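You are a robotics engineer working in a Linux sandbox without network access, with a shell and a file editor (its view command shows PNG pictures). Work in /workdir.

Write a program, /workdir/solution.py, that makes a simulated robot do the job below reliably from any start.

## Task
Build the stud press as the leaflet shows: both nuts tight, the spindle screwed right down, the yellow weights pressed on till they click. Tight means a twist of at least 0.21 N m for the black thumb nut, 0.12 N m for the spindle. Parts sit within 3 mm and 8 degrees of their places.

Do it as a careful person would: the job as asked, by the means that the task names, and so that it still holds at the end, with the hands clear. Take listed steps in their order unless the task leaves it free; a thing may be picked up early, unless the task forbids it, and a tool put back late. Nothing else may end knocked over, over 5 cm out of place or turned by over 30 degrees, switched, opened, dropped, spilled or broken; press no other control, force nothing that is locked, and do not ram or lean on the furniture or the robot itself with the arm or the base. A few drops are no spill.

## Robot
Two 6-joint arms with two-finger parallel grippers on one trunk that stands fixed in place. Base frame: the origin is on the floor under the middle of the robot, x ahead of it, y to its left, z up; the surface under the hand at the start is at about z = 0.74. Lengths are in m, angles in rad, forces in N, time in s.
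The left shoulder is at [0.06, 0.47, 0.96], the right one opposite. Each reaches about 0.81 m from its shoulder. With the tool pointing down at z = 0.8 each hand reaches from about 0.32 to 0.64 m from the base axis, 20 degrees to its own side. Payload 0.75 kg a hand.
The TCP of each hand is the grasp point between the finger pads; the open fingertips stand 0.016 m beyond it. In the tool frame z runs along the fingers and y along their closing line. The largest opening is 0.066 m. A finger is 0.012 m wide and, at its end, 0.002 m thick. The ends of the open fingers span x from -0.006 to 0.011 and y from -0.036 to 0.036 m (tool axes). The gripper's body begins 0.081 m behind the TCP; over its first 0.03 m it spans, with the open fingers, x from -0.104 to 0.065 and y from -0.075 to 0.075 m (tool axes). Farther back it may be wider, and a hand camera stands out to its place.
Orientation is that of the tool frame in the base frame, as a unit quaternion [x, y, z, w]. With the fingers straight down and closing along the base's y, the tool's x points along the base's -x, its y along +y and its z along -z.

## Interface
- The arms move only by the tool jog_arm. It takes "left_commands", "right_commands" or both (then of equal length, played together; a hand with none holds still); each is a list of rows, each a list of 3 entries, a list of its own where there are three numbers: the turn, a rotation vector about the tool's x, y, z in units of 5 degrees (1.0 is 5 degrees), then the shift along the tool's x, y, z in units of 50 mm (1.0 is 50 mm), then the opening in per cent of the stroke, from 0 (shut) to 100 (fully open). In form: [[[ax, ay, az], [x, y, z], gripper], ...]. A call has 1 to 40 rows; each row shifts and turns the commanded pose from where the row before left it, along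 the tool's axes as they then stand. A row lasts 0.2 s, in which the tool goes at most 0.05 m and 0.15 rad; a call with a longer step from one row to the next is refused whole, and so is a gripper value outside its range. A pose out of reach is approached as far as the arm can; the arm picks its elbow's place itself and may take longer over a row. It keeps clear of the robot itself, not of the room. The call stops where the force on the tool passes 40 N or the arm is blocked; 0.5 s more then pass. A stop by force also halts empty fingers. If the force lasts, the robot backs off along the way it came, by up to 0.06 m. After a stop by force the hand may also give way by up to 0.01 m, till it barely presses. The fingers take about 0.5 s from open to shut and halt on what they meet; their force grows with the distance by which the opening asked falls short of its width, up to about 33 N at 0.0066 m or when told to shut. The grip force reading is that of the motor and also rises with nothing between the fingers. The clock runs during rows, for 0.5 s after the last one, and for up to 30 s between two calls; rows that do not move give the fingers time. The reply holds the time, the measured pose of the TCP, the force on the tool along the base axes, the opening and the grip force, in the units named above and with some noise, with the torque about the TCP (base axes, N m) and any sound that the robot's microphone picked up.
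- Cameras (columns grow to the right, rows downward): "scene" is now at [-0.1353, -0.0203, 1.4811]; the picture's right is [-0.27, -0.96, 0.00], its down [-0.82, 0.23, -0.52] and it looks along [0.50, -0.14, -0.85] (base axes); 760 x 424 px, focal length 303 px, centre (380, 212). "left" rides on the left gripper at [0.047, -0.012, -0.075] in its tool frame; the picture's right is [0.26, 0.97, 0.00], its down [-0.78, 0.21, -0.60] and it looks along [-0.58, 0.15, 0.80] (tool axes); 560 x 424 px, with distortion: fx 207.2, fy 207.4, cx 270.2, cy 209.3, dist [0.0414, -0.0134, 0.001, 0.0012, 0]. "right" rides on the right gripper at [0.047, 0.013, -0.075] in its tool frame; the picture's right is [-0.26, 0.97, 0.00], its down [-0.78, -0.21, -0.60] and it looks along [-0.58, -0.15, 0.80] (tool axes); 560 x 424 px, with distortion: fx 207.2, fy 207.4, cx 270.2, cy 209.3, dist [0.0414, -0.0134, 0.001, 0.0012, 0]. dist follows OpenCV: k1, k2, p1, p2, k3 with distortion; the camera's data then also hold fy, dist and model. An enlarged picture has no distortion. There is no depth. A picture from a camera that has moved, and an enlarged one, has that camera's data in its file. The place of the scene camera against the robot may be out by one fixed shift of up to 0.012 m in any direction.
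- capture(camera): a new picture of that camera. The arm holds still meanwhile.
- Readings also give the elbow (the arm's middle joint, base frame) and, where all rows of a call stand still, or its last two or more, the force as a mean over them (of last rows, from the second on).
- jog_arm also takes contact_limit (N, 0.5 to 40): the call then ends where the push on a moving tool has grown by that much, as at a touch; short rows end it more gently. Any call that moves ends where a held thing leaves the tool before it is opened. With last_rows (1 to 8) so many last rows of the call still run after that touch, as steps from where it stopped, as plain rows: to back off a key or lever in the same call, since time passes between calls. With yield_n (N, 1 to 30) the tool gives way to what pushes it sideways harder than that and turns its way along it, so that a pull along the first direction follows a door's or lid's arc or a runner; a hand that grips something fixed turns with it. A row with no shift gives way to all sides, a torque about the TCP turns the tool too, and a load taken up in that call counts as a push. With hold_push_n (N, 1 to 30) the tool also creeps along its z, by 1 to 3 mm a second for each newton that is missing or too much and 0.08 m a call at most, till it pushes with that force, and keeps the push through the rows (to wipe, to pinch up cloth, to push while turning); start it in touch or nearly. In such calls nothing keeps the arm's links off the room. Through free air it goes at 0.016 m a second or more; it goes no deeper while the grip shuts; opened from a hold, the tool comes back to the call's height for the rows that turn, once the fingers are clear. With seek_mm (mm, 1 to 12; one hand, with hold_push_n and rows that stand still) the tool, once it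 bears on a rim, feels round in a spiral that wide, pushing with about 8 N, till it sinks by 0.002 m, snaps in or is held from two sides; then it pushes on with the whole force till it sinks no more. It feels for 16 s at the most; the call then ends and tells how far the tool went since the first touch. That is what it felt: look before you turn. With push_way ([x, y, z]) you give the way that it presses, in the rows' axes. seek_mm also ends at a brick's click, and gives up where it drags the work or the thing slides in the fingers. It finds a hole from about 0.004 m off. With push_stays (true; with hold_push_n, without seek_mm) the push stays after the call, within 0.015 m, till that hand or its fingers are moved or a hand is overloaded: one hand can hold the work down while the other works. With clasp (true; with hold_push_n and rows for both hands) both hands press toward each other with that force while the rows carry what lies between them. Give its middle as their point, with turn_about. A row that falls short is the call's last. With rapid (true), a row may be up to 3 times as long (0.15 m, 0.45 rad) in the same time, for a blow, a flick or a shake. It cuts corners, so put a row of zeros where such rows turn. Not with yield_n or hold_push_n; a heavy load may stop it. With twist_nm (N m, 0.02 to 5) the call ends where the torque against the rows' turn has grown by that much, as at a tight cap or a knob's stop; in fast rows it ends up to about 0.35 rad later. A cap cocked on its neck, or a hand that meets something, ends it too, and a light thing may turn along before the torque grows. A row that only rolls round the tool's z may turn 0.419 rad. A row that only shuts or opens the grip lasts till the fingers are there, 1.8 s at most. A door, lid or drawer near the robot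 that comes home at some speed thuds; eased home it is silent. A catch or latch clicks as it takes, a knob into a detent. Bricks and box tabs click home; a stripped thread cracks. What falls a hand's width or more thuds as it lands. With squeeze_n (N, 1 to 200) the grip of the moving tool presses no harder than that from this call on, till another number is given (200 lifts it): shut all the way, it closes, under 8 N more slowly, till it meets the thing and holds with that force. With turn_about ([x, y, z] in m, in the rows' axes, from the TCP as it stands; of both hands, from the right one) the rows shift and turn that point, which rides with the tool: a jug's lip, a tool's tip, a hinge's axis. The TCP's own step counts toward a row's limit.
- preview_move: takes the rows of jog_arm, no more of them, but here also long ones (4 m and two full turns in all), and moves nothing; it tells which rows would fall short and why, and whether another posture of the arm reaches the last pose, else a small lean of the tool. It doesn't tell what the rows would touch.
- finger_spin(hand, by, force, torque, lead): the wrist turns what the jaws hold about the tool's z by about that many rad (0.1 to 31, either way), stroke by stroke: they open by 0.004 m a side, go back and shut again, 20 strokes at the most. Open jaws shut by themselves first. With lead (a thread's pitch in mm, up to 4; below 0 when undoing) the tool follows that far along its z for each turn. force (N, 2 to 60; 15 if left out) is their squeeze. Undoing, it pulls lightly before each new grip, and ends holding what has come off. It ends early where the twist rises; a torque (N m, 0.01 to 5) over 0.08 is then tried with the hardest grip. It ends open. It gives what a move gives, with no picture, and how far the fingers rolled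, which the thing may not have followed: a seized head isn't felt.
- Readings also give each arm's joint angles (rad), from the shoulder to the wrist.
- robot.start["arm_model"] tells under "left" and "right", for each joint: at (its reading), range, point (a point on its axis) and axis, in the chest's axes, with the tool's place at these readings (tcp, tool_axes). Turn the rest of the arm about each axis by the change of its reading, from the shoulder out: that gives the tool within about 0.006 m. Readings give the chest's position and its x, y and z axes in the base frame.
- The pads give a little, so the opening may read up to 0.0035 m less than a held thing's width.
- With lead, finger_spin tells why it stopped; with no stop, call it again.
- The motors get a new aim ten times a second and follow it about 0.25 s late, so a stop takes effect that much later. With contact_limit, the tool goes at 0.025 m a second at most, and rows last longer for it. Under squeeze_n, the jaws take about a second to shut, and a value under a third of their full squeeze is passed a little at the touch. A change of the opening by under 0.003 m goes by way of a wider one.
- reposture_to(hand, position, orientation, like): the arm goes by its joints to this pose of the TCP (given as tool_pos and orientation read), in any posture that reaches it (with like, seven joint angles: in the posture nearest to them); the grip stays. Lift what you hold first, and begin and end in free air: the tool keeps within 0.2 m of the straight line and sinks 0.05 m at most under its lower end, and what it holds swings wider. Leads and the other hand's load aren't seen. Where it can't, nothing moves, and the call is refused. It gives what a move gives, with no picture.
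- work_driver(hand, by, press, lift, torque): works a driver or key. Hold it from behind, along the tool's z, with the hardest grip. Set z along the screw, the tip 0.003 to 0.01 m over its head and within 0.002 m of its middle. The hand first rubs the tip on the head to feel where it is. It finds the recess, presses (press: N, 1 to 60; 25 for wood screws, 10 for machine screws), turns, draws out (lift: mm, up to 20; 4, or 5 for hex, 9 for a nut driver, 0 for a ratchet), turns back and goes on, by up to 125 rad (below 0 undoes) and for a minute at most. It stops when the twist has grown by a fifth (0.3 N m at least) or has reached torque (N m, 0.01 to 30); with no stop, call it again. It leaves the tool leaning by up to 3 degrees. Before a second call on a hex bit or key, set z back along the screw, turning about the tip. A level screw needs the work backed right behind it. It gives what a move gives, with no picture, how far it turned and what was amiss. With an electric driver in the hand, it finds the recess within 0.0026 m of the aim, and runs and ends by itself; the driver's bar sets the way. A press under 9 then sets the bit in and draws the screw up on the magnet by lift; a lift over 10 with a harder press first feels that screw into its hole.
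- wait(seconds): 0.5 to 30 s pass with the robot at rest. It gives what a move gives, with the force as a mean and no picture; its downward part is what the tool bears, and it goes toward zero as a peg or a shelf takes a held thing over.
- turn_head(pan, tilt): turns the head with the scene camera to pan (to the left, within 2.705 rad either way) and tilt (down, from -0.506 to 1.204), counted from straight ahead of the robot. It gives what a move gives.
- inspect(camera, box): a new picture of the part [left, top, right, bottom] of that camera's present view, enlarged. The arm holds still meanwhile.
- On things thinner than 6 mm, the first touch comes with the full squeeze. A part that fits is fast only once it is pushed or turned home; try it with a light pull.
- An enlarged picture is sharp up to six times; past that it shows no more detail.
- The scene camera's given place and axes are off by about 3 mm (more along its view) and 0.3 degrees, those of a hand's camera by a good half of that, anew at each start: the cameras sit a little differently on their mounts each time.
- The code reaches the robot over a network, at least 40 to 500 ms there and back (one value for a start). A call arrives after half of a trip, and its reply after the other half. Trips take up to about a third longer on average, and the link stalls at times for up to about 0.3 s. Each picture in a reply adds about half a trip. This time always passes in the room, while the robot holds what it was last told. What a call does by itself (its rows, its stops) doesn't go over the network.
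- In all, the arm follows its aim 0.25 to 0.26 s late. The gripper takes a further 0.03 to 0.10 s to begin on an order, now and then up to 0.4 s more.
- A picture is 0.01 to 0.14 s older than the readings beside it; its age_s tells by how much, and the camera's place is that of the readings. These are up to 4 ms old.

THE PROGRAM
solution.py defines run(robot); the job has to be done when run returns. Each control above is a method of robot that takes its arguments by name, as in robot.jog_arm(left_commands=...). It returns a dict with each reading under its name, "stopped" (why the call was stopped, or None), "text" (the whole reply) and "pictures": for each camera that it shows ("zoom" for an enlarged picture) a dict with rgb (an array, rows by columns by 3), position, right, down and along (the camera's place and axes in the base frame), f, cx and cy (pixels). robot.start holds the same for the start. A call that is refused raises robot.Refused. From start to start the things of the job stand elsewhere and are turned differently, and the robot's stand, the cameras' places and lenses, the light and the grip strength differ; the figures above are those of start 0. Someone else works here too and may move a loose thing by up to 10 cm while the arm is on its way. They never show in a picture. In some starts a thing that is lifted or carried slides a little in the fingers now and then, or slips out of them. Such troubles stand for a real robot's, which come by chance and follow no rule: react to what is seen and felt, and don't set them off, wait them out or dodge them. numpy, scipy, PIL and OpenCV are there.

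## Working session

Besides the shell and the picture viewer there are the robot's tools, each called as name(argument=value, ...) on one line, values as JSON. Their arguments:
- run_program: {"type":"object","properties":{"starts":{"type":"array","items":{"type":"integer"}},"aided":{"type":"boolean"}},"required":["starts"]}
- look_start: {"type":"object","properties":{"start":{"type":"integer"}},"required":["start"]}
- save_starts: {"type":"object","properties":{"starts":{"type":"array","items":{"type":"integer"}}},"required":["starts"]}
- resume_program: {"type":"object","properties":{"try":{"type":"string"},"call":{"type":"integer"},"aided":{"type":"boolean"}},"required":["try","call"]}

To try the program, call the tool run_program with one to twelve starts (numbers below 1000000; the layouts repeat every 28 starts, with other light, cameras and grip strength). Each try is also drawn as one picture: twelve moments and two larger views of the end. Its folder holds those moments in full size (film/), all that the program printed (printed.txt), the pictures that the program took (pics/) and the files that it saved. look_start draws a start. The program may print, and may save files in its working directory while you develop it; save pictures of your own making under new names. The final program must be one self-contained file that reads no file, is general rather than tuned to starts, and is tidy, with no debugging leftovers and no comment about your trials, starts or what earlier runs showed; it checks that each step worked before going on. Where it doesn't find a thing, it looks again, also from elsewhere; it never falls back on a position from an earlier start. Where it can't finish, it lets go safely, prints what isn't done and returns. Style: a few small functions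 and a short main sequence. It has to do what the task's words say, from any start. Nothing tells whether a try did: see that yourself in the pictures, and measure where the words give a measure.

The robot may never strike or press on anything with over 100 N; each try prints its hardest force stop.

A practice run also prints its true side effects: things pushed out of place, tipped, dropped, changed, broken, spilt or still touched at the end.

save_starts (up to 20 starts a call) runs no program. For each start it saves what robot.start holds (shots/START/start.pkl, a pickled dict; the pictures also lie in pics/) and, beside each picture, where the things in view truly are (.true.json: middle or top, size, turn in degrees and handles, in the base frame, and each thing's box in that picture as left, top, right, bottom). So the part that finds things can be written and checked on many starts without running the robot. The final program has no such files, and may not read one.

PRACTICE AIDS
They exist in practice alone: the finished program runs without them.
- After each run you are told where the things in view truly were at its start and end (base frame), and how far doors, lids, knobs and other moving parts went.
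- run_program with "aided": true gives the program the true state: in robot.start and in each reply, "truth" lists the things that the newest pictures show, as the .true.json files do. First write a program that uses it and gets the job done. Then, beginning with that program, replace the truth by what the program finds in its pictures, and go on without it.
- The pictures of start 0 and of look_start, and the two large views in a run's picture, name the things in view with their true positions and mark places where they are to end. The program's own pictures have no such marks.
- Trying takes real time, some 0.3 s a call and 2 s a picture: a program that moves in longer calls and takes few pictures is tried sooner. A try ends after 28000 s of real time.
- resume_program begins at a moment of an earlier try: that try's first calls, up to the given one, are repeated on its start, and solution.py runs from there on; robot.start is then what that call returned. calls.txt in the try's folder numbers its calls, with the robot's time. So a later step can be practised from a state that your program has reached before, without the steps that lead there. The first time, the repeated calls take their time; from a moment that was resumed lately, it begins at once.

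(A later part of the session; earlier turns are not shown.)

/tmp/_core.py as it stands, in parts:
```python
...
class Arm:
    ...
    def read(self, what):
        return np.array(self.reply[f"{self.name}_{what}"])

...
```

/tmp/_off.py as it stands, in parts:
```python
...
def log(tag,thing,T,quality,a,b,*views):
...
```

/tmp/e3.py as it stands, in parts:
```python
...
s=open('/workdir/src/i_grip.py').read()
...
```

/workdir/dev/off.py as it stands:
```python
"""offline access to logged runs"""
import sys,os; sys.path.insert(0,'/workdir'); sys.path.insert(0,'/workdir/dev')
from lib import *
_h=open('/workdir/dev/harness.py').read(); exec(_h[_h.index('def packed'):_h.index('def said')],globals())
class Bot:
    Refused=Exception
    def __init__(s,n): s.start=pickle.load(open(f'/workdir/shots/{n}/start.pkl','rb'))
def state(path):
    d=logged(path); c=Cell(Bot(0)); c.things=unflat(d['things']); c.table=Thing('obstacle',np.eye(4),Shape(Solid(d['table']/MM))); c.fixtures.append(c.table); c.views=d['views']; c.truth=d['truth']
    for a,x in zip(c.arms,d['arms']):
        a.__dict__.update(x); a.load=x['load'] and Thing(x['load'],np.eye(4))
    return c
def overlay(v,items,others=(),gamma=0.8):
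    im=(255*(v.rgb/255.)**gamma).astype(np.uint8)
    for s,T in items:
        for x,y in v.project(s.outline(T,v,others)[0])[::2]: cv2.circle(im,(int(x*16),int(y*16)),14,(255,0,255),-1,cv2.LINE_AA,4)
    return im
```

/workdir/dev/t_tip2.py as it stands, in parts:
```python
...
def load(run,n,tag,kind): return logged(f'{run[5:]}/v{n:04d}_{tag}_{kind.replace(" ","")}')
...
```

```bash
cd /workdir; sed -n 75,115p src/i_grip.py; cat src/f_calib.py; cat dev/harness.py
```

```text
def hiding(cell, arm, *things):
    return [(other.shape, other.T) for other in cell.besides(*things)] + ([(arm.load.shape, carried(arm))] if arm.load else [])


def align(cell, arm, views):
    """Corrects the press's place on the bench, and the hand's height and lean, by the press's edges; says whether they show."""
    frame = [cell.bed] + [thing for thing in cell.built if thing.kind in FLAT]
    T, quality = refit(Group(frame), cell.bed.T, views, spreads(1.5, 1, 0.4, 1), hiding(cell, arm, *frame))
    if quality > 0.25:
        cell.relocate(cell.bed, upright(*T[:2, 3], BENCH, heading(T)))
        arm.fix = cell.bed.T @ inverse(T) @ arm.fix
        for view in views:
            view.T = cell.bed.T @ inverse(T) @ view.T
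    return quality > 0.25


def on_press(cell, thing):
    spot = carry(inverse(cell.bed.T), thing.middle)
    return thing is not cell.bed and ((cell.bed.shape.low < spot) & (spot < cell.bed.shape.high + EZ)).all()


def measure(cell, arm, thing, spread):
    """Looks at a thing with the hand's camera and corrects its pose; says whether it is there."""
    view = arm.look(cell.bench)
    close = arm.zoom(view, thing.middle, thing.shape.radius + abs(spread[:3]).max())
    if on_press(cell, thing):
        align(cell, arm, [view, close])
    if unit(view.eye - thing.middle)[2] < GRAZING and not spread[2, 2]:
        spread = spread + spreads(0, 1.2)
    T, quality = refit(thing.shape, thing.T, [view, close], spread, hiding(cell, arm, thing))
    share, free = coverage(thing.kind, T, view, cell.besides(thing))
    if quality < (0.34 if share < 0.3 * free - 0.05 else 0.2 if thing.kind in SLENDER else 0.28):
        return False
    cell.relocate(thing, grounded(thing.kind, levelled(thing.kind, T, view), view))
    return True


def expect(cell, arm, thing, spread):
    thing.doubted = not measure(cell, arm, thing, spread)
    if thing.doubted:
        raise Trouble(f"the {thing.kind} isn't where it was")


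# ---------------------------------------------------------------- calibration

def scene_picture(robot, wide):
    """The bench as the scene camera shows it in enlarged pictures."""
    size, tiles = np.array([152, 85]), []
    top, bottom = wide.project([(0.75, 0, BENCH + 0.03), (0.2, 0, BENCH)])[:, 1]
    for row in np.linspace(top, bottom - size[1], int((bottom - top - 5) / (size[1] - 5)) + 1):
        x = on_bench(wide.T, np.r_[0, (row + size[1] - wide.centre[1]) / wide.focal[1], 1])[0]
        left, right = wide.project([(x + 0.05, 0.6, BENCH), (x + 0.05, -0.56, BENCH)])[:, 0]
        for column in np.linspace(left, right - size[0], int((right - left - 5) / (size[0] - 5)) + 1):
            box = [int(v) for v in np.r_[column, row, (column, row) + size]]
            tiles.append(View(robot.inspect(camera="scene", box=box)["pictures"]["zoom"]))
    return stitched(wide, tiles)


def calibration_poses(arm):
    """Hand poses high over the bench that differ in place, roll and lean."""
    spots = [(0.33, 0.33, 0.00, 1.0, 0.0, 0.0), (0.43, 0.36, 0.00, -0.9, 0.0, -0.3),
             (0.44, 0.20, 0.02, -1.9, -0.3, -0.1), (0.33, 0.06, 0.00, -1.0, 0.0, 0.0),
             (0.31, 0.13, 0.01, 0.6, 0.35, 0.1), (0.36, 0.24, 0.02, 1.9, 0.0, 0.15)]
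    s = arm.side
    return [pointing_down((x, s * y, BENCH + 0.21 + z), s * yaw, (s * a, b)) for x, y, z, yaw, a, b in spots]


def calibrate(arms, wide, shots):
    """Fits the scene camera's pose and each arm's joint offsets and camera mount to the shots."""
    spread = np.r_[[10 * MM] * 3, [0.3 * DEG] * 3,
                   np.tile(np.r_[[1 * DEG] * 3, [3 * DEG] * 3, [1.7 * MM] * 3, [0.17 * DEG] * 3], 2),
                   np.tile(np.r_[[0.2 * MM] * 3, [0.04 * DEG] * 3], len(shots))]
    pairs = [(rays[::len(rays) // 50 + 1], carry(inverse(wide.T), points)[::len(rays) // 50 + 1])
             for _, _, rays, points in shots]

    def arm_terms(x, arm):
        terms = x[6 + 12 * arms.index(arm):]
        return terms[:6], nudged(arm.read_mount, terms[6:12])

    def misses(scaled):
        x, found = scaled * spread, [scaled]
        scene = nudged(wide.T, x[:6])
        for k, ((arm, q, _, _), (rays, scene_rays)) in enumerate(zip(shots, pairs)):
            offsets, mount = arm_terms(x, arm)
            camera = nudged(arm.chain(q + offsets)[0] @ mount, x[30 + 6 * k:36 + 6 * k])
            found.append((on_bench(camera, rays) - on_bench(scene, scene_rays))[:, :2].ravel() / (0.3 * MM))
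        return np.concatenate(found)

    x = least_squares(misses, np.zeros(len(spread)), max_nfev=5, method="trf", x_scale=30.0).x * spread
    wide.T = nudged(wide.T, x[:6])
    for arm in arms:
        arm.offsets, arm.mount = arm_terms(x, arm)


import sys,os,time,pickle,glob,io,traceback; sys.path.insert(0,'/workdir/dev')
from rec import Rec
np.set_printoptions(precision=1,suppress=True,linewidth=190)
R=None; CELL=None; T0=time.time()
def note(*a):
    with open('log.txt','a') as f: print(f'[{R.calls:4d} {R.clock:6.0f}]',*a,file=f)
def packed(v): return dict(T=v.T,focal=v.focal,centre=v.centre,dist=v.dist,size=v.size,bench_tone=v.__dict__.get('bench_tone'),rgb=cv2.imencode('.jpg',v.rgb,[1,96])[1],blocked=cv2.imencode('.png',v.blocked)[1])
def unpacked(d):
    v=View.__new__(View); v.__dict__.update(d); v.rgb=cv2.imdecode(d['rgb'],1); v.blocked=cv2.imdecode(d['blocked'],0); return v
def kind_of(shape): return next((k for k,v in SHAPES.items() if v is shape),None)
def flat_things(things): return [(t.kind,t.T,t.shape.corners if t.kind=='obstacle' else None,STEPS.index(t.fitted) if t.fitted else None) for t in things]
def unflat(th):
    out=[Thing(k,T,None if c is None else Shape(Solid(c/MM))) for k,T,c,f in th]
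    for t,x in zip(out,th): t.fitted=None if x[3] is None else STEPS[x[3]]
    return out
def logged(path):
    d=pickle.load(open(sorted(glob.glob('/workdir/runs/'+path+'*.pkl'))[0],'rb')); d['views']=[unpacked(v) for v in d['views']]; return d
def said(a): return ' | '.join(l for l in a.reply['text'].split('\n') if not l.startswith(('left_','right_','chest','head','clock')))[:300]
def brief(x):
    if isinstance(x,Cell): return ''
    if isinstance(x,Arm): return x.name[0].upper()
    if isinstance(x,Thing): return f'{x.kind}@{np.round(x.T[:3,3]/MM).astype(int).tolist()}'+(f'/{lean(x.T)/DEG:.0f}' if lean(x.T)>0.1 else '')
    if isinstance(x,Hold): return f'hold{x.angle/DEG:.0f}~{x.awkward:.0f}w{x.width/MM:.0f}'
    if isinstance(x,Step): return f'step{STEPS.index(x)}:{x.kind}'
    if isinstance(x,np.ndarray) and x.shape==(4,4): return ''
    if isinstance(x,(list,tuple)): return '['+' '.join(filter(None,[brief(y) for y in x[:3]]))+']'
    if isinstance(x,(float,np.floating)): return f'{x:.4g}'
    return str(x)
def traced(name,after=None,enter=True):
    f=globals()[name]
    def g(*a,**k):
        if enter: note('>',name,*filter(None,[brief(x) for x in a]))
        try: r=f(*a,**k)
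        except Exception as e:
            if not hasattr(e,'told'):
                e.told=True; note('TROUBLE',name,repr(e))
                if not isinstance(e,Trouble): note(traceback.format_exc()[-900:])
                dump_state('trouble')
            raise
        if after: after(r,*a,**k)
        return r
    globals()[name]=g
def dump_state(tag,views=()):
    c=CELL; pickle.dump(dict(things=flat_things(c.things),table=c.table and c.table.shape.corners,truth=R.truth,views=[packed(v) for v in views],
        arms=[dict(q=a.q,fix=a.fix,offsets=a.offsets,mount=a.mount,gap=a.gap,load=a.load and a.load.kind,load_pose=a.load_pose) for a in c.arms]),open(f's{R.calls:04d}_{tag}.pkl','wb'))
_refit=refit; _fit=fit
def refit(shape,T,views,spread,others=()): return fitted(_refit(shape,T,views,spread,others),shape,T,views,spread,others)
def fit(shape,T,views,spread,others=(),rounds=3):
    r=_fit(shape,T,views,spread,others,rounds)
    return fitted(r,shape,T,views,spread,others) if sys._getframe(1).f_code.co_name in ('check_load','sight') else r
def fitted(r,shape,T,views,spread,others):
    U,q=r; tag=sys._getframe(2).f_code.co_name; kind=kind_of(shape.members[0][0] if isinstance(shape,Group) else shape); d=difference(U,T)
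    note('   ',tag,kind,U[:3,3]/MM,'lean %.1f'%(lean(U)/DEG),'d',d[:3]/MM,d[3:]/DEG,'q %.2f'%q)
    pickle.dump(dict(kind=kind,T0=T,T=U,spread=spread,others=[(kind_of(s),V) for s,V in others if kind_of(s)],views=[packed(v) for v in views]),open(f'v{R.calls:04d}_{tag}_{kind.replace(" ","")}.pkl','wb'))
    return U,q
_find=find
def find(kind,views,things,table,fallen=False,strangers=()):
    q,T=_find(kind,views,things,table,fallen,strangers); hand=views[0].dist.any()
    if hand or q<0.4: note('    find',kind,'hand' if hand else '','%.2f'%q,None if T is None else (T[:3,3]/MM,round(lean(T)/DEG)))
    if hand and len(views)==1: dump_state('look_'+kind.replace(' ',''),views)
    return q,T
def state(a,place=None):
    s=f"F {a.read('force')} T {np.round(a.read('torque')*1000)} gap {a.gap/MM:.1f} {a.reply['stopped'] or ''}"
    if place is not None and a.load: d=difference(carried(a),place); s=f'{d[:3]/MM} {d[3:]/DEG} '+s
    return s
_init=Cell.__init__
def _cell(s,robot):
    global CELL; CELL=s; _init(s,robot)
Cell.__init__=_cell
def _surveyed(r,cell):
    note('  bed',brief(cell.bed) if cell.all('bed') else None,'%.0f'%(heading(cell.bed.T)/DEG) if cell.all('bed') else '','lacks',[k for k in SHAPES if cell.lacks(k)],'clutter',len(cell.all('obstacle'))); dump_state('survey',[cell.scene])
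traced('learn_bench'); traced('survey',_surveyed); traced('do_step',lambda r,c,s:note('DONE',brief(s),'cpu %.0f real %.0f'%(time.process_time(),time.time()-T0)))
for _n in ('pick','set_down','shift','tow','look_round','clear_hands','screw_down','tighten','line_up'): traced(_n)
traced('free_hand',enter=False); traced('let_go',enter=False); traced('park',enter=False)
traced('peck',lambda r,a,place,gate:note('   peck %.1f'%(gate/MM),bool(r),state(a,place)),False)
traced('push_home',lambda r,a,step,place,h:note('   home %.1f'%(h/MM),state(a,place),a.snapped),False)
traced('stroke',lambda r,a,t,most,rate,tw,**o:note('   stroke',tw,o,r,LAST['twist']),False)
traced('height_of',lambda r,c,a,t:note('   height %.1f'%(r/MM),'yaw %.0f'%(wrapped(heading(t.T)-heading(c.bed.T),np.pi)/DEG)),False)
_play=Arm.play; PLAYS=[]; LAST={}
def _logged_play(a,rows,**o):
    q0=a.q; c=a.command; ok=_play(a,rows,**o); text=a.reply['text']
    PLAYS.append(dict(call=R.calls,arm=a.name,q0=q0,q=a.q,c=c,sag=a.sag,n=len(rows),o=o,ok=ok,F=a.read('force'),T=a.read('torque'),clock=R.clock,said=said(a),tool=a.tool,gap=a.gap,opening=a.opening,grip=a.read('grasp_force')))
    if 'twist_nm' in o: LAST['twist']=f"rolled {a.wound()-a.wound(q0):.2f} grip {a.read('grasp_force'):.0f} "+state(a)
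    elif not ok or 'heard' in text or 'out of reach' in text: note('   !',a.name,said(a),state(a))
    return ok
Arm.play=_logged_play
_run=run
class Enough(BaseException): pass
_clear=clear_hands; FAILS=[]
def clear_hands(cell):
    FAILS.append(R.clock)
    if len(FAILS)>CAP[0] or R.clock>CAP[1]: raise Enough
    _clear(cell)
CAP=(7,3500)
traced('haul',lambda r,a,end:note('   hauled, left',difference(end,a.tool)[:3]/MM,state(a)),False)
def run(robot):
    global R
    R=Rec(robot)
    try: _run(R); dump_state('end'); note('END')
    except Enough: dump_state('end'); note('GAVE UP'); print('dev cap reached')
    finally: pickle.dump(PLAYS,open('plays.pkl','wb'))
```

```bash
cd /workdir; cat > dev/t_calls.py <<'E'
import sys
L=[l.split() for l in open(f'runs/{sys.argv[1]}/calls.txt')]
a,b=float(sys.argv[2]),float(sys.argv[3]); prev=0; line=''
for l in L:
    t=float(l[1]); 
    if a<=t<=b:
        if l[3]=='inspect': print(line,f'[{l[0]} @{t:.0f}]'); line=''
        elif l[3]!='capture': line+=f' {t-prev:.1f}'
    prev=t
E
./py dev/t_calls.py 042_start54 1330 1760; cat dev/show.py | head -30; ls runs/042_start54/film
```

```text
 1.0 [887 @1331]
 1.5 2.6 0.8 0.8 1.0 0.7 1.6 4.2 [896 @1344]
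 [897 @1344]
 [898 @1344]
 [899 @1345]
 [900 @1345]
 [901 @1345]
 [902 @1345]
 11.4 [905 @1357]
 9.8 [908 @1367]
 0.9 1.5 [912 @1370]
 0.9 0.7 0.8 0.8 0.7 0.8 1.0 0.9 [922 @1377]
 1.7 5.0 [926 @1384]
 [927 @1384]
 1.1 0.8 1.2 0.9 0.8 1.6 [935 @1390]
 5.5 8.0 [939 @1404]
 1.4 0.7 0.8 1.2 0.7 1.0 0.8 4.5 1.0 1.2 [951 @1418]
 4.2 0.7 1.2 0.8 0.7 0.8 1.0 0.8 5.7 1.8 1.2 [964 @1437]
 4.1 0.7 1.2 0.8 0.8 1.0 0.7 4.6 1.0 1.1 [976 @1453]
 4.1 0.8 1.2 0.7 1.0 0.8 4.6 1.8 1.1 [987 @1470]
 1.3 3.6 1.1 0.8 0.8 0.9 0.8 5.0 0.9 1.2 [999 @1487]
 4.2 0.7 0.8 1.2 0.8 0.9 0.8 4.6 0.9 1.0 [1011 @1503]
 3.9 0.8 1.2 0.7 0.8 1.0 0.7 4.6 1.0 1.0 [1023 @1519]
 4.2 0.8 1.0 0.8 0.8 1.0 0.7 4.8 1.0 1.2 [1035 @1536]
 4.1 0.8 1.1 1.0 0.8 4.5 1.0 1.2 [1045 @1550]
 4.0 0.7 1.2 1.0 0.7 4.6 1.4 1.2 [1055 @1566]
 4.0 0.8 0.7 1.2 1.0 0.8 4.5 1.9 1.2 [1066 @1582]
 4.0 0.8 1.2 0.8 0.9 0.8 4.6 1.8 1.1 [1077 @1598]
 4.0 0.8 1.0 0.8 0.9 0.8 7.0 1.4 1.1 [1088 @1616]
 4.1 0.8 1.2 0.7 1.0 0.8 4.5 1.3 1.2 [1099 @1632]
 4.2 0.9 0.9 0.8 0.8 0.9 0.8 4.6 0.9 1.2 [1111 @1649]
 4.1 0.8 1.2 0.8 0.8 0.7 1.0 0.8 5.7 1.8 1.2 [1124 @1668]
 1.2 1.0 0.8 1.8 0.7 7.7 [1131 @1681]
 [1132 @1682]
 [1133 @1682]
 [1134 @1682]
 [1135 @1682]
 [1136 @1682]
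 [1137 @1682]
 14.0 [1140 @1696]
 1.3 0.8 1.3 0.7 0.8 0.9 0.8 4.6 1.0 0.9 [1152 @1710]
 1.2 3.6 1.2 0.8 0.9 0.8 4.6 0.9 1.4 [1163 @1726]
 4.2 0.8 1.2 0.8 0.9 0.8 4.6 0.9 1.2 [1174 @1741]
 4.0 0.8 1.3 0.7 1.0 0.8 4.5 1.3 1.2 [1185 @1757]
"""show.py cols scale run/prefix ... : logged fits with their outlines -> pics/m.png ; prefix ending in :0 or :1 picks one view"""
from off import *
ims=[]
for p in sys.argv[3:]:
    p,_,k=p.partition(':'); d=logged(p)
    for v in (d['views'][int(k):int(k)+1] if k else d['views']):
        im=overlay(v,[(t.shape,t.T) for t in unflat(d['things'])] if 'things' in d else [(SHAPES[d['kind']],d['T'])],[(SHAPES[a],b) for a,b in d.get('others',[])])
        im=cv2.resize(im,None,fx=float(sys.argv[2]),fy=float(sys.argv[2]),interpolation=cv2.INTER_AREA); cv2.putText(im,p[3:],(3,12),0,0.45,(255,255,0),1); ims.append(im)
mont(ims,'pics/m.png',int(sys.argv[1]))
00_0s.png
01_89s.png
02_192s.png
03_392s.png
04_609s.png
05_1075s.png
06_1325s.png
07_1806s.png
08_2220s.png
09_3028s.png
10_3536s.png
11_4024s.png
```

```bash
cd /workdir; grep -n "squeeze" solution.py; cat src/d_parts.py; ls runs/042_start54/pics | grep png | awk 'NR>0' | sed -n '300,345p' | tr '\n' ' '; ./py - <<'E'
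L=[l.split() for l in open('/workdir/runs/042_start54/calls.txt')]
n=0
for l in L:
    if l[3] in('capture','inspect'):
        n+=1
        if l[0] in('939','951','964','976','987','1045','1124'): print(l,n)
E
```

```text
# ---------------------------------------------------------------- the parts (mm, z up from each part's foot)

POST, PIN, PIN_ROW, ARM_PIN = 58, 26, 44, 48
DECK, SHOULDER, POST_TOP = 21.5, 121, 154
SIDES = (-1, 1)
SHAPES = {
    "bed": Shape(brick(169.5, 107.5, 0, DECK, 0, 6),
                 *[solid for s in SIDES for solid in (Round(13.7, DECK, SHOULDER, s * POST, bevel=1),
                                                      Round(7.8, SHOULDER, POST_TOP, s * POST, bevel=1, sunk=True),
                                                      Round(5.8, DECK, 33.5, s * PIN, PIN_ROW, bevel=1.5))],
                 rims=[(13.1, DECK, 0, 0)]),
    "anvil": Shape(Round(24, 10.5, 23.5), Round(12, 0, 11, sunk=True), rims=[(22.1, 24.3, 0, 0)]),
    "fence": Shape(brick(84, 18, 0, 15.7), rims=[(7.5, 15.7, s * PIN, 0) for s in SIDES]),
    "spring": Shape(Round(26, 0, 45, bevel=1), rims=[(15.2, 45, 0, 0)]),
    "bush": Shape(Round(26.7, 0, 4.5, bevel=0.5), Round(20, 4.5, 16.7, bevel=1.5), rims=[(14.7, 16.7, 0, 0)]),
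    "ram plate": Shape(brick(151.5, 37.7, 0, 12), rims=[(13.1, 12, 0, 0)] + [(21.4, 12, s * POST, 0) for s in SIDES]),
    "punch": Shape(Round(22, 30, 50, bevel=2), Round(12, 3, 30, sunk=True), Round(7, 0, 3), rims=[(22, 48, 0, 0)]),
    "cross bar": Shape(brick(151.6, 31.7, 0, 13.6), Round(21.5, 12, 15.6, sunk=True),
                       rims=[(12.7, 15.6, 0, 0)] + [(9.2, 13.6, s * POST, 0) for s in SIDES]),
    "washer": Shape(Round(22, 0, 4, bevel=0.6), rims=[(9, 4, 0, 0)]),
    "nut": Shape(Round(27.6, 0, 14.3, bevel=0.7, sunk=True), rims=[(8.6, 14.3, 0, 0)]),
    "spindle": Shape(brick(115, 12, 63.5, 71), Round(21.5, 56.5, 74.5, bevel=1), Round(11.2, 1.5, 56.5, sunk=True), Round(9, 0, 3),
                     *[Round(5.8, 71, 82.5, s * ARM_PIN, bevel=1.5) for s in SIDES]),
    "weight": Shape(Ball(29.8, 11.5)),
    "block": Shape(brick(210, 56, 0, 42), rims=[(13, 42, x, 0) for x in (-60, 25, 80)]),
    "rest": Shape(brick(100, 40, 0, 4.5)),
}
PAINT = {"bed": ["blue"], "anvil": ["black"], "fence": ["white", "steel"], "spring": ["red"], "bush": ["brass", "yellow"],
         "ram plate": ["white", "steel"], "punch": ["steel", "black", "white", "shade"], "cross bar": ["blue"], "washer": ["steel", "white"],
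         "nut": ["black"], "spindle": ["black", "steel"], "weight": ["yellow"], "block": ["wood"], "rest": ["wood", "brass"]}
TWICE = {"spring", "bush", "washer", "nut", "weight"}
FLAT = {"fence", "ram plate", "cross bar", "bed", "block", "rest"}
THREADED = {"nut", "spindle"}
SLENDER = {"punch", "spindle"}
ROUND = TWICE | {"anvil", "punch"}
FALLEN = {"anvil": [(90, 0), (180, 0)], "fence": [(90, 0), (90, 90)], "spring": [(90, 0)], "bush": [(107, 0), (180, 0)],
          "punch": [(180, 0)], "cross bar": [(180, 0)], "nut": [(90, 0)]}
PROPPED = {"spindle": [(tip, roll) for tip in (30, 50) for roll in range(-60, 91, 30)], "punch": [(25, 0), (45, 0), (65, 0)]}

TIP = 16.5
HAND_BODY = [brick(43, 153, -99, -70), brick(24, 48, -89, -66, 52), brick(72, 46, -139, -91, -75),
             brick(20, 30, -113, -82, -30), brick(80, 60, -240, -99)]
FOREARM = Shape(Round(76, -35, 260))
PLINTH = Shape(brick(400, 1300, 500, 835, -15))


@lru_cache(maxsize=None)
def hand_shape(gap, short=0):
    """The gripper in tool axes, with its fingers gap mm apart and short mm taken off their tips."""
    sections = [(TIP - short, -2.5, 9.5, 0, 2), (-36, -20, 20, 4, 22), (-49, -25, 28, 5, 26), (-58, -28, 30, 6, 27),
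                (-70, -21, 21, 7, 27)]
    fingers = [Solid([(x, side * (gap / 2 + y), z) for z, x0, x1, y0, y1 in part for x in (x0, x1) for y in (y0, y1)])
               for side in SIDES for part in (sections[:2], sections[1:])]
    return Shape(*fingers, *HAND_BODY)
206_zoom.png 2072_left.png 2073_zoom.png 2086_left.png 2087_zoom.png 2099_left.png 2100_zoom.png 2111_left.png 2112_zoom.png 2125_left.png 2126_zoom.png 2137_left.png 2138_zoom.png 2147_left.png 2148_zoom.png 2157_left.png 2158_zoom.png 2170_left.png 2171_zoom.png 2184_left.png 2185_zoom.png 2194_left.png 2195_zoom.png 219_zoom.png 2202_zoom.png 2203_zoom.png 2204_zoom.png 2205_zoom.png 2206_zoom.png 2207_zoom.png 2208_zoom.png 220_zoom.png 2210_left.png 2211_zoom.png 221_zoom.png 2223_left.png 2224_zoom.png 222_zoom.png 2238_left.png 2239_zoom.png 223_zoom.png 224_zoom.png 2251_left.png 2252_zoom.png 225_zoom.png 2265_left.png ['939', '1404.2', 's', 'inspect'] 326
['951', '1417.8', 's', 'inspect'] 328
['964', '1437.1', 's', 'inspect'] 330
['976', '1453.4', 's', 'inspect'] 332
['987', '1469.9', 's', 'inspect'] 334
['1045', '1550.3', 's', 'inspect'] 344
['1124', '1668.1', 's', 'inspect'] 358
```

```bash
cd /workdir; ./py - <<'E'
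import cv2,numpy as np
ims=[]
for n in ['926_left','927_zoom','938_left','939_zoom','951_zoom','964_zoom','976_zoom','987_zoom','999_zoom','1011_zoom','1045_zoom','1124_zoom']:
    im=cv2.imread(f'runs/042_start54/pics/{n}.png')
    if im is None: print('no',n); continue
    im=cv2.resize(im,(360,272),interpolation=cv2.INTER_AREA); cv2.putText(im,n,(3,14),0,0.5,(0,255,255),1); ims.append(im)
while len(ims)%4: ims.append(ims[0]*0)
cv2.imwrite('pics/m.png',np.vstack([np.hstack(ims[i:i+4]) for i in range(0,len(ims),4)]))
E
grep -n "stroke 0.1" runs/041_start*/log.txt | awk '{print $1,$7,$8,$9,$10,$11,$12,$13,$14,$15,$16,$17,$18,$19,$20,$21,$22,$23,$24}' | head -30
```

```text
no 926_left
no 927_zoom
no 938_left
no 939_zoom
no 964_zoom
no 976_zoom
no 987_zoom
no 999_zoom
no 1011_zoom
no 1045_zoom
no 1124_zoom
runs/041_start32/log.txt:263:[ 3} False rolled 5.75 grip 33 F [-0.8 1.2 4.9] T [-70. 170. 50.] gap 27.0  
runs/041_start32/log.txt:267:[ 3} False rolled 5.77 grip 33 F [-1.8 4.2 9.1] T [170. 190. 80.] gap 26.6  
runs/041_start32/log.txt:271:[ False rolled 5.77 grip 33 F [-0.6 0.8 0.7] T [-280. 110. 90.] gap 26.9   
runs/041_start32/log.txt:275:[ False rolled 5.74 grip 34 F [ 0.1 -1.5 2.9] T [110. 20. 80.] gap 27.0  
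runs/041_start32/log.txt:279:[ False rolled 5.77 grip 34 F [ 2.9 -3.1 -6.7] T [-30. -10. 80.] gap 26.7  
runs/041_start32/log.txt:283:[ False rolled 5.75 grip 33 F [ 3.8 -1.3 3.1] T [-150. 200. 70.] gap 27.0  
runs/041_start32/log.txt:287:[ True rolled 3.17 grip 33 F [ 2. -1.1 0.4] T [ 120. 30. -180.] gap 27.1 stopped
runs/041_start32/log.txt:320:[ 3} False rolled 5.76 grip 33 F [-0.4 -1.2 5.7] T [-150. -50. 60.] gap 26.9  
runs/041_start32/log.txt:324:[ False rolled 5.76 grip 33 F [ 1.5 2.2 -2.1] T [ -40. -100. 60.] gap 26.6 
runs/041_start32/log.txt:328:[ False rolled 5.76 grip 33 F [ 0.3 0.1 -0.5] T [-80. 40. 70.] gap 26.9  
runs/041_start32/log.txt:332:[ False rolled 5.76 grip 33 F [-0.4 0.9 0.8] T [ 0. 10. 90.] gap 27.0  
runs/041_start32/log.txt:336:[ False rolled 5.75 grip 33 F [-1. 1. 1.3] T [-20. 190. 40.] gap 27.2   
runs/041_start32/log.txt:340:[ False rolled 5.77 grip 33 F [1.3 0.8 3.3] T [-20. 240. 20.] gap 26.8   
runs/041_start32/log.txt:344:[1010 rolled 3.41 grip 33 F [ 0.3 -0.1 -0.2] T [ 270. -40. -150.] gap 26.4 stopped in
runs/041_start32/log.txt:391:[1130 False rolled 3.13 grip 33 F [-0.7 0.5 7.6] T [170. 250. 90.] gap 21.4   
runs/041_start32/log.txt:395:[1141 rolled 3.12 grip 32 F [ 1.8 -3.4 -7.1] T [-210. 110. 110.] gap 21.0   
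runs/041_start32/log.txt:399:[1152 rolled 3.12 grip 33 F [ 0.2 0.6 -0.5] T [-110. -40. 70.] gap 21.1   
runs/041_start32/log.txt:403:[1163 rolled 3.13 grip 33 F [ 2.2 -4. -1.9] T [-190. -10. 80.] gap 21.3   
runs/041_start32/log.txt:407:[1173 rolled 3.13 grip 33 F [-0.5 -2. -6.7] T [-190. -160. 110.] gap 21.3    
runs/041_start32/log.txt:411:[1184 rolled 3.13 grip 33 F [-0.7 0.6 -8.4] T [ 30. 0. 110.] gap 21.3   
runs/041_start32/log.txt:415:[1195 rolled 3.12 grip 33 F [ 1.4 -3.6 -5.4] T [80. 30. 90.] gap 21.0   
runs/041_start32/log.txt:419:[1205 rolled 3.07 grip 33 F [ 0.7 -0.2 1.1] T [ 80. 80. -260.] gap 20.9 stopped in
runs/041_start32/log.txt:424:[1214 rolled 0.10 grip 33 F [ 2.5 -2.6 3. ] T [ 150. 150. -180.] gap 21.3 stopped
runs/041_start32/log.txt:428:[1223 rolled 0.44 grip 33 F [ 1.3 -1.3 8.2] T [130. 60. 370.] gap 20.9   
runs/041_start32/log.txt:432:[1235 rolled 0.03 grip 33 F [0.1 0.1 0.2] T [ 110. 20. -290.] gap 20.9 stopped in row
runs/041_start34/log.txt:229:[ 3} False rolled 5.66 grip 25 F [-2. 4.9 4.6] T [-10. 40. 60.] gap 26.0  
runs/041_start34/log.txt:233:[ 3} False rolled 5.76 grip 26 F [-1.7 3.2 4.2] T [100. 50. 70.] gap 26.2  
runs/041_start34/log.txt:237:[ 3} False rolled 5.75 grip 24 F [-0.5 0.3 6.8] T [ 80. -30. 60.] gap 26.1 
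runs/041_start34/log.txt:241:[ False rolled 5.76 grip 25 F [ 1.3 -3.5 -2. ] T [ 50. -60. 40.] gap 26.3
runs/041_start34/log.txt:245:[ False rolled 5.76 grip 24 F [ 1. -1.1 -1.7] T [-20. 20. 60.] gap 26.3  [ WARN:0@0.013] global loadsave.cpp:275 findDecoder imread_('runs/042_start54/pics/926_left.png'): can't open/read file: check file path/integrity
[ WARN:0@0.013] global loadsave.cpp:275 findDecoder imread_('runs/042_start54/pics/927_zoom.png'): can't open/read file: check file path/integrity
[ WARN:0@0.013] global loadsave.cpp:275 findDecoder imread_('runs/042_start54/pics/938_left.png'): can't open/read file: check file path/integrity
[ WARN:0@0.013] global loadsave.cpp:275 findDecoder imread_('runs/042_start54/pics/939_zoom.png'): can't open/read file: check file path/integrity
[ WARN:0@0.031] global loadsave.cpp:275 findDecoder imread_('runs/042_start54/pics/964_zoom.png'): can't open/read file: check file path/integrity
[ WARN:0@0.031] global loadsave.cpp:275 findDecoder imread_('runs/042_start54/pics/976_zoom.png'): can't open/read file: check file path/integrity
[ WARN:0@0.031] global loadsave.cpp:275 findDecoder imread_('runs/042_start54/pics/987_zoom.png'): can't open/read file: check file path/integrity
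[ WARN:0@0.031] global loadsave.cpp:275 findDecoder imread_('runs/042_start54/pics/999_zoom.png'): can't open/read file: check file path/integrity
[ WARN:0@0.031] global loadsave.cpp:275 findDecoder imread_('runs/042_start54/pics/1011_zoom.png'): can't open/read file: check file path/integrity
[ WARN:0@0.031] global loadsave.cpp:275 findDecoder imread_('runs/042_start54/pics/1045_zoom.png'): can't open/read file: check file path/integrity
[ WARN:0@0.031] global loadsave.cpp:275 findDecoder imread_('runs/042_start54/pics/1124_zoom.png'): can't open/read file: check file path/integrity
```

View /workdir/pics/m.png

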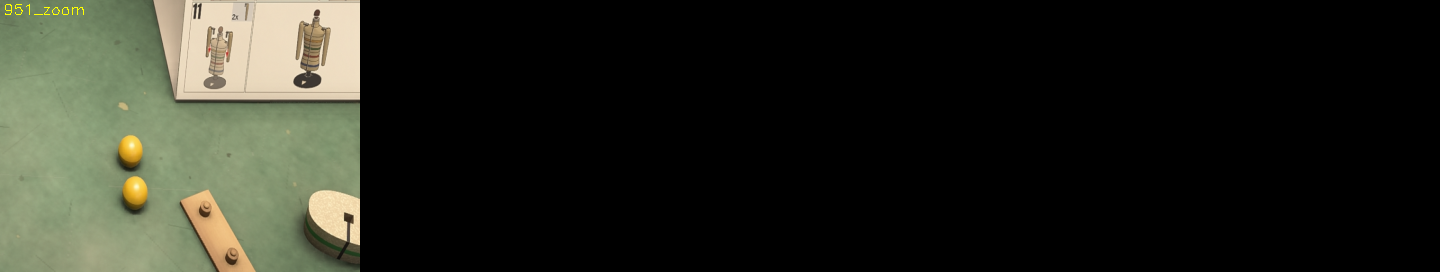

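```bash
cd /workdir; ./py - <<'E'
import cv2,numpy as np,glob,os,json
P=sorted([os.path.basename(p)[:-4] for p in glob.glob('runs/042_start54/pics/*.png')],key=lambda s:int(s.split('_')[0]))[3:]
L=[l.split() for l in open('/workdir/runs/042_start54/calls.txt')]
C=[l for l in L if l[3] in('capture','inspect')]
print(len(P),len(C),P[-3:],C[-3:])
print(json.load(open('runs/042_start54/pics/'+P[330]+'.json')))
m={c[0]:p for c,p in zip(C,P)}
print([(k,m[k]) for k in ['926','927','938','939','951','964'] if k in m])
E
```

```text
686 686 ['2791_zoom', '2802_left', '2803_zoom'] [['2717', '3993.0', 's', 'inspect'], ['2728', '4010.1', 's', 'capture'], ['2729', '4010.3', 's', 'inspect']]
{'position': [0.4392, 0.0111, 0.9966], 'right': [-0.3963, -0.9179, 0.02], 'down': [-0.707, 0.319, 0.6312], 'along': [-0.5857, 0.236, -0.7753], 'f': 207.2, 'cx': 270.2, 'cy': 209.3, 'fy': 207.4, 'dist': [0.0414, -0.0134, 0.001, 0.0012, 0], 'model': 'radial', 'age_s': 0.107}
[('926', '979_zoom'), ('927', '980_zoom'), ('938', '992_left'), ('939', '993_zoom'), ('951', '1005_zoom'), ('964', '1018_zoom')]
```

```bash
cd /workdir; cat > dev/bycall.py <<'E'
"""bycall.py run cols width call ... : the pictures of these calls -> pics/m.png"""
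import cv2,numpy as np,glob,os,sys
run=sys.argv[1]; cols=int(sys.argv[2]); w=int(sys.argv[3])
P=sorted([os.path.basename(p)[:-4] for p in glob.glob(f'runs/{run}/pics/*.png')],key=lambda s:int(s.split('_')[0]))[3:]
C=[l for l in [l.split() for l in open(f'runs/{run}/calls.txt')] if l[3] in('capture','inspect')]
m={c[0]:p for c,p in zip(C,P)}; ims=[]
for n in sys.argv[4:]:
    im=cv2.imread(f'runs/{run}/pics/{m[n]}.png'); im=cv2.resize(im,(w,w*3//4),interpolation=cv2.INTER_AREA); cv2.putText(im,n,(3,14),0,0.5,(0,255,255),1); ims.append(im)
while len(ims)%cols: ims.append(ims[0]*0)
cv2.imwrite('pics/m.png',np.vstack([np.hstack(ims[i:i+cols]) for i in range(0,len(ims),cols)]))
E
./py dev/bycall.py 042_start54 4 360 926 927 938 939 951 964 976 987 999 1011 1045 1124
```

```text
(no output)
```

View /workdir/pics/m.png

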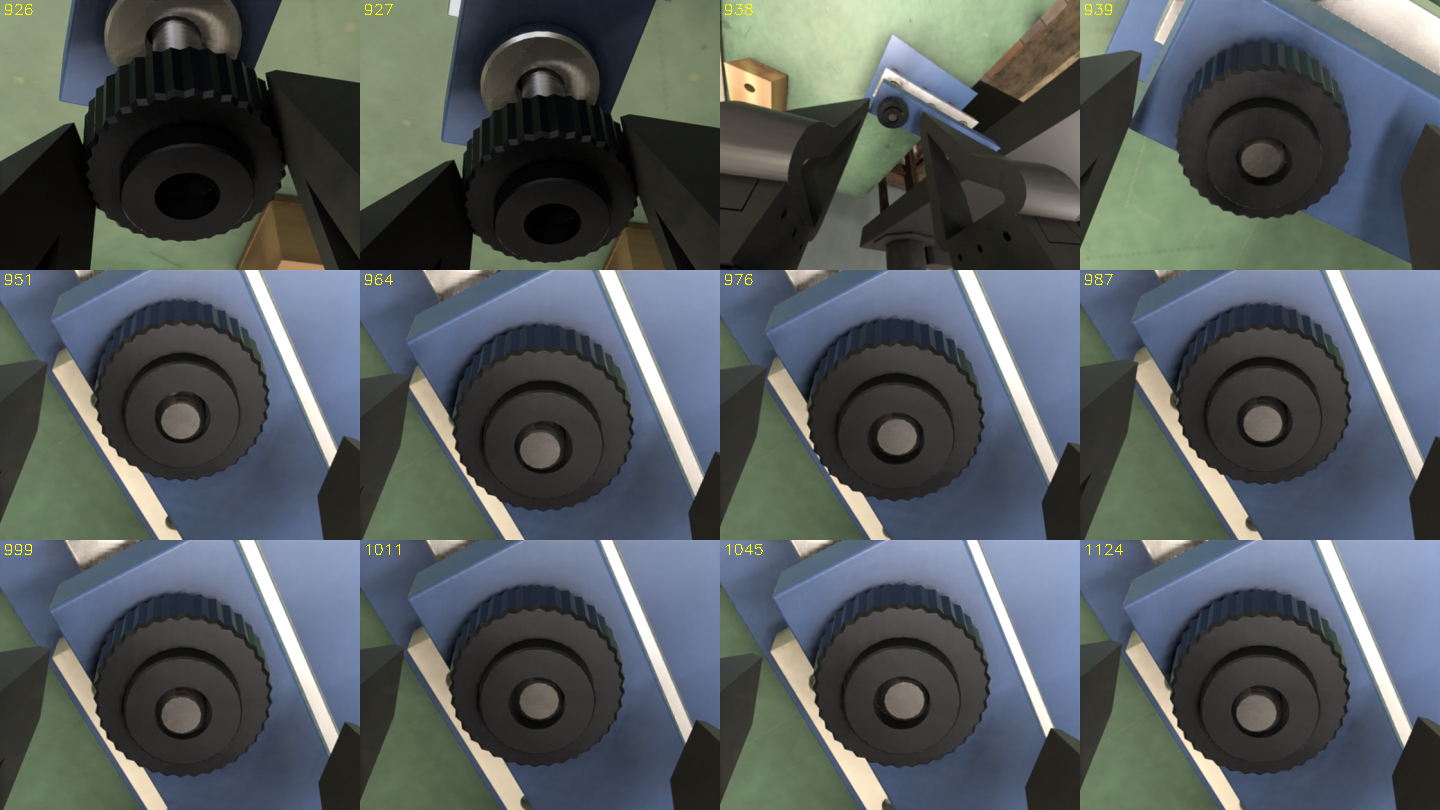

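```bash
cd /workdir; ./py - <<'E'
import glob,re
import numpy as np
rows=[]
for f in sorted(glob.glob('runs/0[2-4]*/log.txt')):
    L=open(f).read().split('\n'); kind=None
    for i,l in enumerate(L):
        if '> screw_down' in l: kind='nut' if 'nut' in l else 'spi'
        m=re.search(r'stroke ([\d.]+) (\{.*?\}) (True|False) rolled ([-\d.]+) grip (\d+) F \[.*?\] T \[(.*?)\]',l)
        if m:
            h=next((re.search(r'height ([-\d.]+)',x) for x in L[i+1:i+6] if 'height' in x),None)
            rows.append((f.split('/')[1],kind,float(m[1]),m[3]=='True',float(m[4]),int(m[5]),float(m[6].split()[2]),float(h[1]) if h else 99,l[:12]))
for k in('nut','spi'):
    free=[r for r in rows if r[1]==k and r[2]==0.1 and not r[3]]
    tz=np.array([r[6] for r in free]); print(k,'unstopped long strokes',len(free),'Tz pct',np.percentile(tz,[0,1,50,90,99,100]))
    print(' high:',[(r[0],r[4],r[5],r[6],r[7]) for r in free if abs(r[6])>150])
    met=[r for r in rows if r[1]==k and r[2]==0.1 and r[3]]
    print(' met',len(met),'rolled sorted',sorted(round(r[4],2) for r in met)[:16],sorted(round(r[4],2) for r in met)[-8:])
    print(' heights when met',np.percentile([r[7] for r in met if r[7]<50],[0,5,50,95,100]))
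    t=[r for r in rows if r[1]==k and r[2]>0.1]
    print(' tighten',len(t),'felt',sum(r[3] for r in t),'unfelt Tz/grip',[(r[2],r[5],r[6]) for r in t if not r[3]][:60])
E
sed -n 1112,1125p runs/042_start54/calls.txt
```

```text
nut unstopped long strokes 522 Tz pct [  0.  20.  65.  90. 120. 130.]
 high: []
 met 89 rolled sorted [0.09, 0.47, 3.06, 3.1, 3.13, 3.16, 3.17, 3.18, 3.21, 3.24, 3.26, 3.26, 3.28, 3.29, 3.31, 3.31] [3.9, 3.91, 3.91, 3.96, 3.98, 4.0, 4.16, 4.19]
 heights when met [-1.6 -0.3  0.4  1.4  2.9]
 tighten 270 felt 176 unfelt Tz/grip [(0.3, 33, 310.0), (0.3, 22, 360.0), (0.3, 32, 290.0), (0.3, 32, 280.0), (0.3, 32, 430.0), (0.3, 27, 340.0), (0.3, 33, 380.0), (0.3, 26, 220.0), (0.3, 26, 320.0), (0.3, 22, 350.0), (0.3, 22, 10.0), (0.3, 22, 330.0), (0.3, 22, 320.0), (0.3, 22, 320.0), (0.27, 22, 80.0), (0.3, 32, 320.0), (0.3, 33, 330.0), (0.3, 22, 360.0), (0.3, 22, 350.0), (0.3, 32, 350.0), (0.3, 32, 310.0), (0.3, 33, 150.0), (0.3, 34, 380.0), (0.3, 26, 270.0), (0.3, 33, 280.0), (0.3, 33, 280.0), (0.3, 33, 430.0), (0.3, 30, 390.0), (0.3, 30, 310.0), (0.3, 30, 350.0), (0.3, 22, 270.0), (0.3, 22, 170.0), (0.3, 22, 250.0), (0.3, 22, 350.0), (0.3, 33, 340.0), (0.3, 30, 160.0), (0.3, 30, 320.0), (0.3, 23, 270.0), (0.3, 23, 230.0), (0.3, 23, 360.0), (0.27, 23, 270.0), (0.27, 23, 90.0), (0.27, 23, 280.0), (0.25, 23, -10.0), (0.3, 22, 410.0), (0.3, 23, 130.0), (0.3, 23, 260.0), (0.27, 23, 480.0), (0.27, 23, 310.0), (0.25, 23, 320.0), (0.25, 23, 180.0), (0.3, 22, 430.0), (0.3, 23, 270.0), (0.27, 23, 430.0), (0.27, 23, 240.0), (0.3, 22, 110.0), (0.3, 23, 230.0), (0.3, 23, 190.0), (0.27, 23, 320.0), (0.27, 23, 300.0)]
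spi unstopped long strokes 264 Tz pct [ 10.   20.   80.  110.  163.7 190. ]
 high: [('033_start16', 3.12, 30, 160.0, 21.4), ('039_start30', 3.13, 34, 170.0, 0.8), ('039_start48', 3.13, 33, 190.0, -0.3), ('039_start50', 3.12, 22, 170.0, 0.9)]
 met 35 rolled sorted [0.06, 0.15, 0.19, 0.2, 0.2, 0.22, 0.22, 0.26, 0.27, 0.3, 0.3, 0.38, 0.42, 0.48, 0.83, 0.84] [3.08, 3.09, 3.1, 3.1, 3.12, 3.12, 3.12, 3.12]
 heights when met [-0.9  -0.76  0.3   1.66  2.  ]
 tighten 106 felt 70 unfelt Tz/grip [(0.33, 34, 270.0), (0.33, 26, 160.0), (0.33, 27, 170.0), (0.17, 22, 250.0), (0.33, 22, 210.0), (0.33, 22, 210.0), (0.17, 32, 300.0), (0.33, 32, 160.0), (0.33, 32, 170.0), (0.33, 32, 250.0), (0.33, 31, 190.0), (0.33, 33, 230.0), (0.33, 33, 250.0), (0.17, 26, 250.0), (0.17, 33, 340.0), (0.33, 33, 260.0), (0.33, 33, 250.0), (0.33, 30, 210.0), (0.33, 30, 220.0), (0.33, 22, 330.0), (0.33, 22, 310.0), (0.33, 25, 280.0), (0.33, 25, 270.0), (0.33, 33, 220.0), (0.33, 32, 270.0), (0.17, 33, 280.0), (0.33, 33, 160.0), (0.33, 33, 160.0), (0.17, 33, 370.0), (0.17, 23, 270.0), (0.33, 23, 150.0), (0.33, 23, 150.0), (0.33, 24, 210.0), (0.33, 24, 160.0), (0.33, 33, 270.0), (0.33, 33, 250.0)]
1112 1652.9 s jog_arm
1113 1653.7 s jog_arm
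1114 1654.9 s jog_arm
1115 1655.7 s jog_arm
1116 1656.5 s jog_arm
1117 1657.2 s jog_arm
1118 1658.2 s jog_arm
1119 1659.0 s jog_arm
1120 1664.7 s jog_arm
1121 1666.5 s jog_arm
1122 1667.7 s jog_arm
1123 1667.9 s capture
1124 1668.1 s inspect
1125 1669.3 s jog_arm
```

```bash
cd /workdir; cat > solution.py <<'E'
import numpy as np
U=np.radians(5)
def run(robot):
    def say(tag,r):
        print(tag,'| gap',r['left_finger_gap'],'grip',r['left_grasp_force'],'F',r['left_force'],'T',r['left_torque'],'roll',r['left_joint angles'][6],'z',r['left_tool_pos'][2],'|',r['stopped'],'|',r['text'].partition('heard')[2][:40])
    def nut():
        r=robot.capture(camera='left')
        print('     ',[ {k:v for k,v in t.items() if k in('centre','middle','yaw','turn','turned')} for t in r.get('truth',[]) if 'nut' in str(t.get('name',t))])
    def roll(tag,steps,**o): say(tag,robot.jog_arm(left_commands=[[[0,0,s/U],[0,0,0],0] for s in steps],**o)); nut()
    def regrip():
        robot.jog_arm(left_commands=[[[0,0,0],[0,0,0],62]]); robot.jog_arm(left_commands=[[[0,0,0],[0,0,0],0]]); say('   shut',robot.jog_arm(left_commands=[[[0,0,0],[0,0,0],0]]))
    say('start',robot.start); nut()
    roll('fast 0.1',[0.288]*4,twist_nm=0.1); regrip()
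    roll('slow 0.1',[0.045]*10,twist_nm=0.1); regrip()
    roll('ramp 0.1',[0.045]*4+[0.288]*3,twist_nm=0.1); regrip()
    roll('still+fast 0.1',[0]*2+[0.288]*3,twist_nm=0.1); regrip()
    roll('slow 0.3',[0.045]*10,twist_nm=0.3); regrip()
    roll('slow 0.3',[0.045]*10,twist_nm=0.3); regrip()
    roll('fast 0.1',[0.288]*3,twist_nm=0.1)
E
```

```text
(no output)
```

resume_program(try="042_start54", call=1119, aided=true)

```text
start 54: the program ran to its end; ended at 1694 s after 33 calls; force stops 0; side effects: press nut0 is still touched; picture: runs/043_start54/film.png
truly, at the start (base frame, m): press bed middle [0.496, -0.009, 0.817], turned -90.0 degrees; black anvil die middle [0.566, 0.152, 0.783], turned -86.0 degrees; white fence bar middle [0.376, -0.122, 0.748], turned 137.0 degrees; ram plate middle [0.393, 0.308, 0.746], turned 89.0 degrees; steel punch die middle [0.297, 0.25, 0.765], turned -92.0 degrees; blue cross bar middle [0.469, 0.197, 0.748], turned -95.0 degrees; red rubber spring middle [0.32, -0.264, 0.762], turned -53.0 degrees; brass guide bush middle [0.303, -0.101, 0.748], turned -45.0 degrees; thick washer middle [0.434, -0.393, 0.755], turned -70.0 degrees; red rubber spring middle [0.538, -0.192, 0.762], turned -124.0 degrees; brass guide bush middle [0.357, -0.001, 0.748], turned -39.0 degrees; thick washer middle [0.486, -0.374, 0.755], turned -70.0 degrees; black thumb nut middle [0.324, -0.206, 0.747], turned 39.0 degrees; black thumb nut middle [0.398, -0.195, 0.747], turned -141.0 degrees; spindle middle [0.544, 0.367, 0.751], turned -115.0 degrees; yellow fly weight middle [0.502, -0.292, 0.753], turned 76.0 degrees
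truly, at the end (base frame, m): press bed middle [0.33, 0.03, 0.817], turned 3.0 degrees; white fence bar middle [0.328, 0.067, 0.77], turned 3.0 degrees; ram plate middle [0.331, 0.024, 0.818], turned -177.0 degrees; blue cross bar middle [0.331, 0.023, 0.87], turned -178.0 degrees; red rubber spring middle [0.389, 0.026, 0.784], turned 9.0 degrees; thick washer middle [0.273, 0.021, 0.878], turned -88.0 degrees; red rubber spring middle [0.273, 0.021, 0.784], turned 1.0 degrees; brass guide bush middle [0.388, 0.026, 0.815], turned -41.0 degrees; black thumb nut middle [0.389, 0.026, 0.887], turned 125.0 degrees; black thumb nut middle [0.273, 0.021, 0.887], turned -170.0 degrees; spindle middle [0.544, 0.367, 0.751], turned -115.0 degrees; yellow fly weight middle [0.502, -0.292, 0.753], turned 76.0 degrees; yellow fly weight middle [0.553, -0.295, 0.753], turned 92.0 degrees; die block middle [0.558, 0.231, 0.761], turned -86.0 degrees; stud press leaflet middle [0.724, 0.18, 0.873], turned -90.0 degrees; neck section middle [0.35, -0.54, 0.75], turned -60.0 degrees
start | gap 0.0264 grip 22.0 F [-0.1, 0.8, 0.1] T [-0.01, 0.02, -0.04] roll 2.862 z 0.9014 | None | 
      [{'centre': [0.389, 0.026, 0.887], 'yaw': 63.0}, {'centre': [0.273, 0.021, 0.887], 'yaw': -170.0}]
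fast 0.1 | gap 0.0264 grip 21.9 F [-0.9, 1.0, 3.4] T [0.04, 0.03, 0.11] roll 1.724 z 0.901 | None | 
      [{'centre': [0.389, 0.026, 0.887], 'yaw': -2.0}, {'centre': [0.273, 0.021, 0.887], 'yaw': -170.0}]
   shut | gap 0.0264 grip 22.1 F [-4.1, 4.0, -0.2] T [-0.03, -0.01, 0.01] roll 1.712 z 0.9019 | None | 
slow 0.1 | gap 0.0264 grip 21.8 F [1.1, -1.1, 5.7] T [0.14, 0.07, 0.1] roll 1.269 z 0.9017 | None | 
      [{'centre': [0.389, 0.026, 0.887], 'yaw': -27.0}, {'centre': [0.273, 0.021, 0.887], 'yaw': -170.0}]
   shut | gap 0.0262 grip 22.0 F [1.0, -1.8, 0.6] T [0.04, 0.0, 0.01] roll 1.265 z 0.9017 | None | 
ramp 0.1 | gap 0.0262 grip 22.0 F [-4.9, 6.3, 0.5] T [-0.01, -0.04, 0.01] roll 0.223 z 0.902 | None | 
      [{'centre': [0.389, 0.026, 0.887], 'yaw': -86.0}, {'centre': [0.273, 0.021, 0.887], 'yaw': -170.0}]
   shut | gap 0.0262 grip 22.0 F [0.5, -0.9, -1.0] T [0.04, 0.04, -0.02] roll 0.222 z 0.9021 | None | 
still+fast 0.1 | gap 0.0262 grip 21.7 F [-1.6, 3.0, 0.8] T [0.11, 0.05, 0.0] roll -0.641 z 0.9026 | None | 
      [{'centre': [0.389, 0.026, 0.888], 'yaw': -135.0}, {'centre': [0.273, 0.021, 0.887], 'yaw': -170.0}]
   shut | gap 0.026 grip 22.1 F [2.0, -2.0, 0.4] T [0.04, 0.03, -0.01] roll -0.646 z 0.9025 | None | 
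slow 0.3 | gap 0.026 grip 22.3 F [-1.4, 2.2, 0.6] T [0.14, 0.04, 0.02] roll -1.091 z 0.9025 | None | 
      [{'centre': [0.388, 0.026, 0.887], 'yaw': -161.0}, {'centre': [0.273, 0.021, 0.887], 'yaw': -170.0}]
   shut | gap 0.0261 grip 22.0 F [-3.8, 4.5, -0.3] T [0.02, -0.01, 0.05] roll -1.096 z 0.9034 | None | 
slow 0.3 | gap 0.0261 grip 22.1 F [-3.4, 5.0, 0.7] T [0.08, -0.01, 0.06] roll -1.548 z 0.9033 | None | 
      [{'centre': [0.389, 0.026, 0.887], 'yaw': 175.0}, {'centre': [0.273, 0.021, 0.887], 'yaw': -170.0}]
   shut | gap 0.0266 grip 21.4 F [1.7, -1.2, 1.9] T [0.05, 0.03, 0.03] roll -1.548 z 0.9031 | None | 
fast 0.1 | gap 0.0266 grip 22.1 F [-3.2, 3.4, 0.2] T [0.08, -0.02, 0.05] roll -2.403 z 0.903 | None | 
      [{'centre': [0.389, 0.026, 0.887], 'yaw': 126.0}, {'centre': [0.273, 0.021, 0.887], 'yaw': -170.0}]
```

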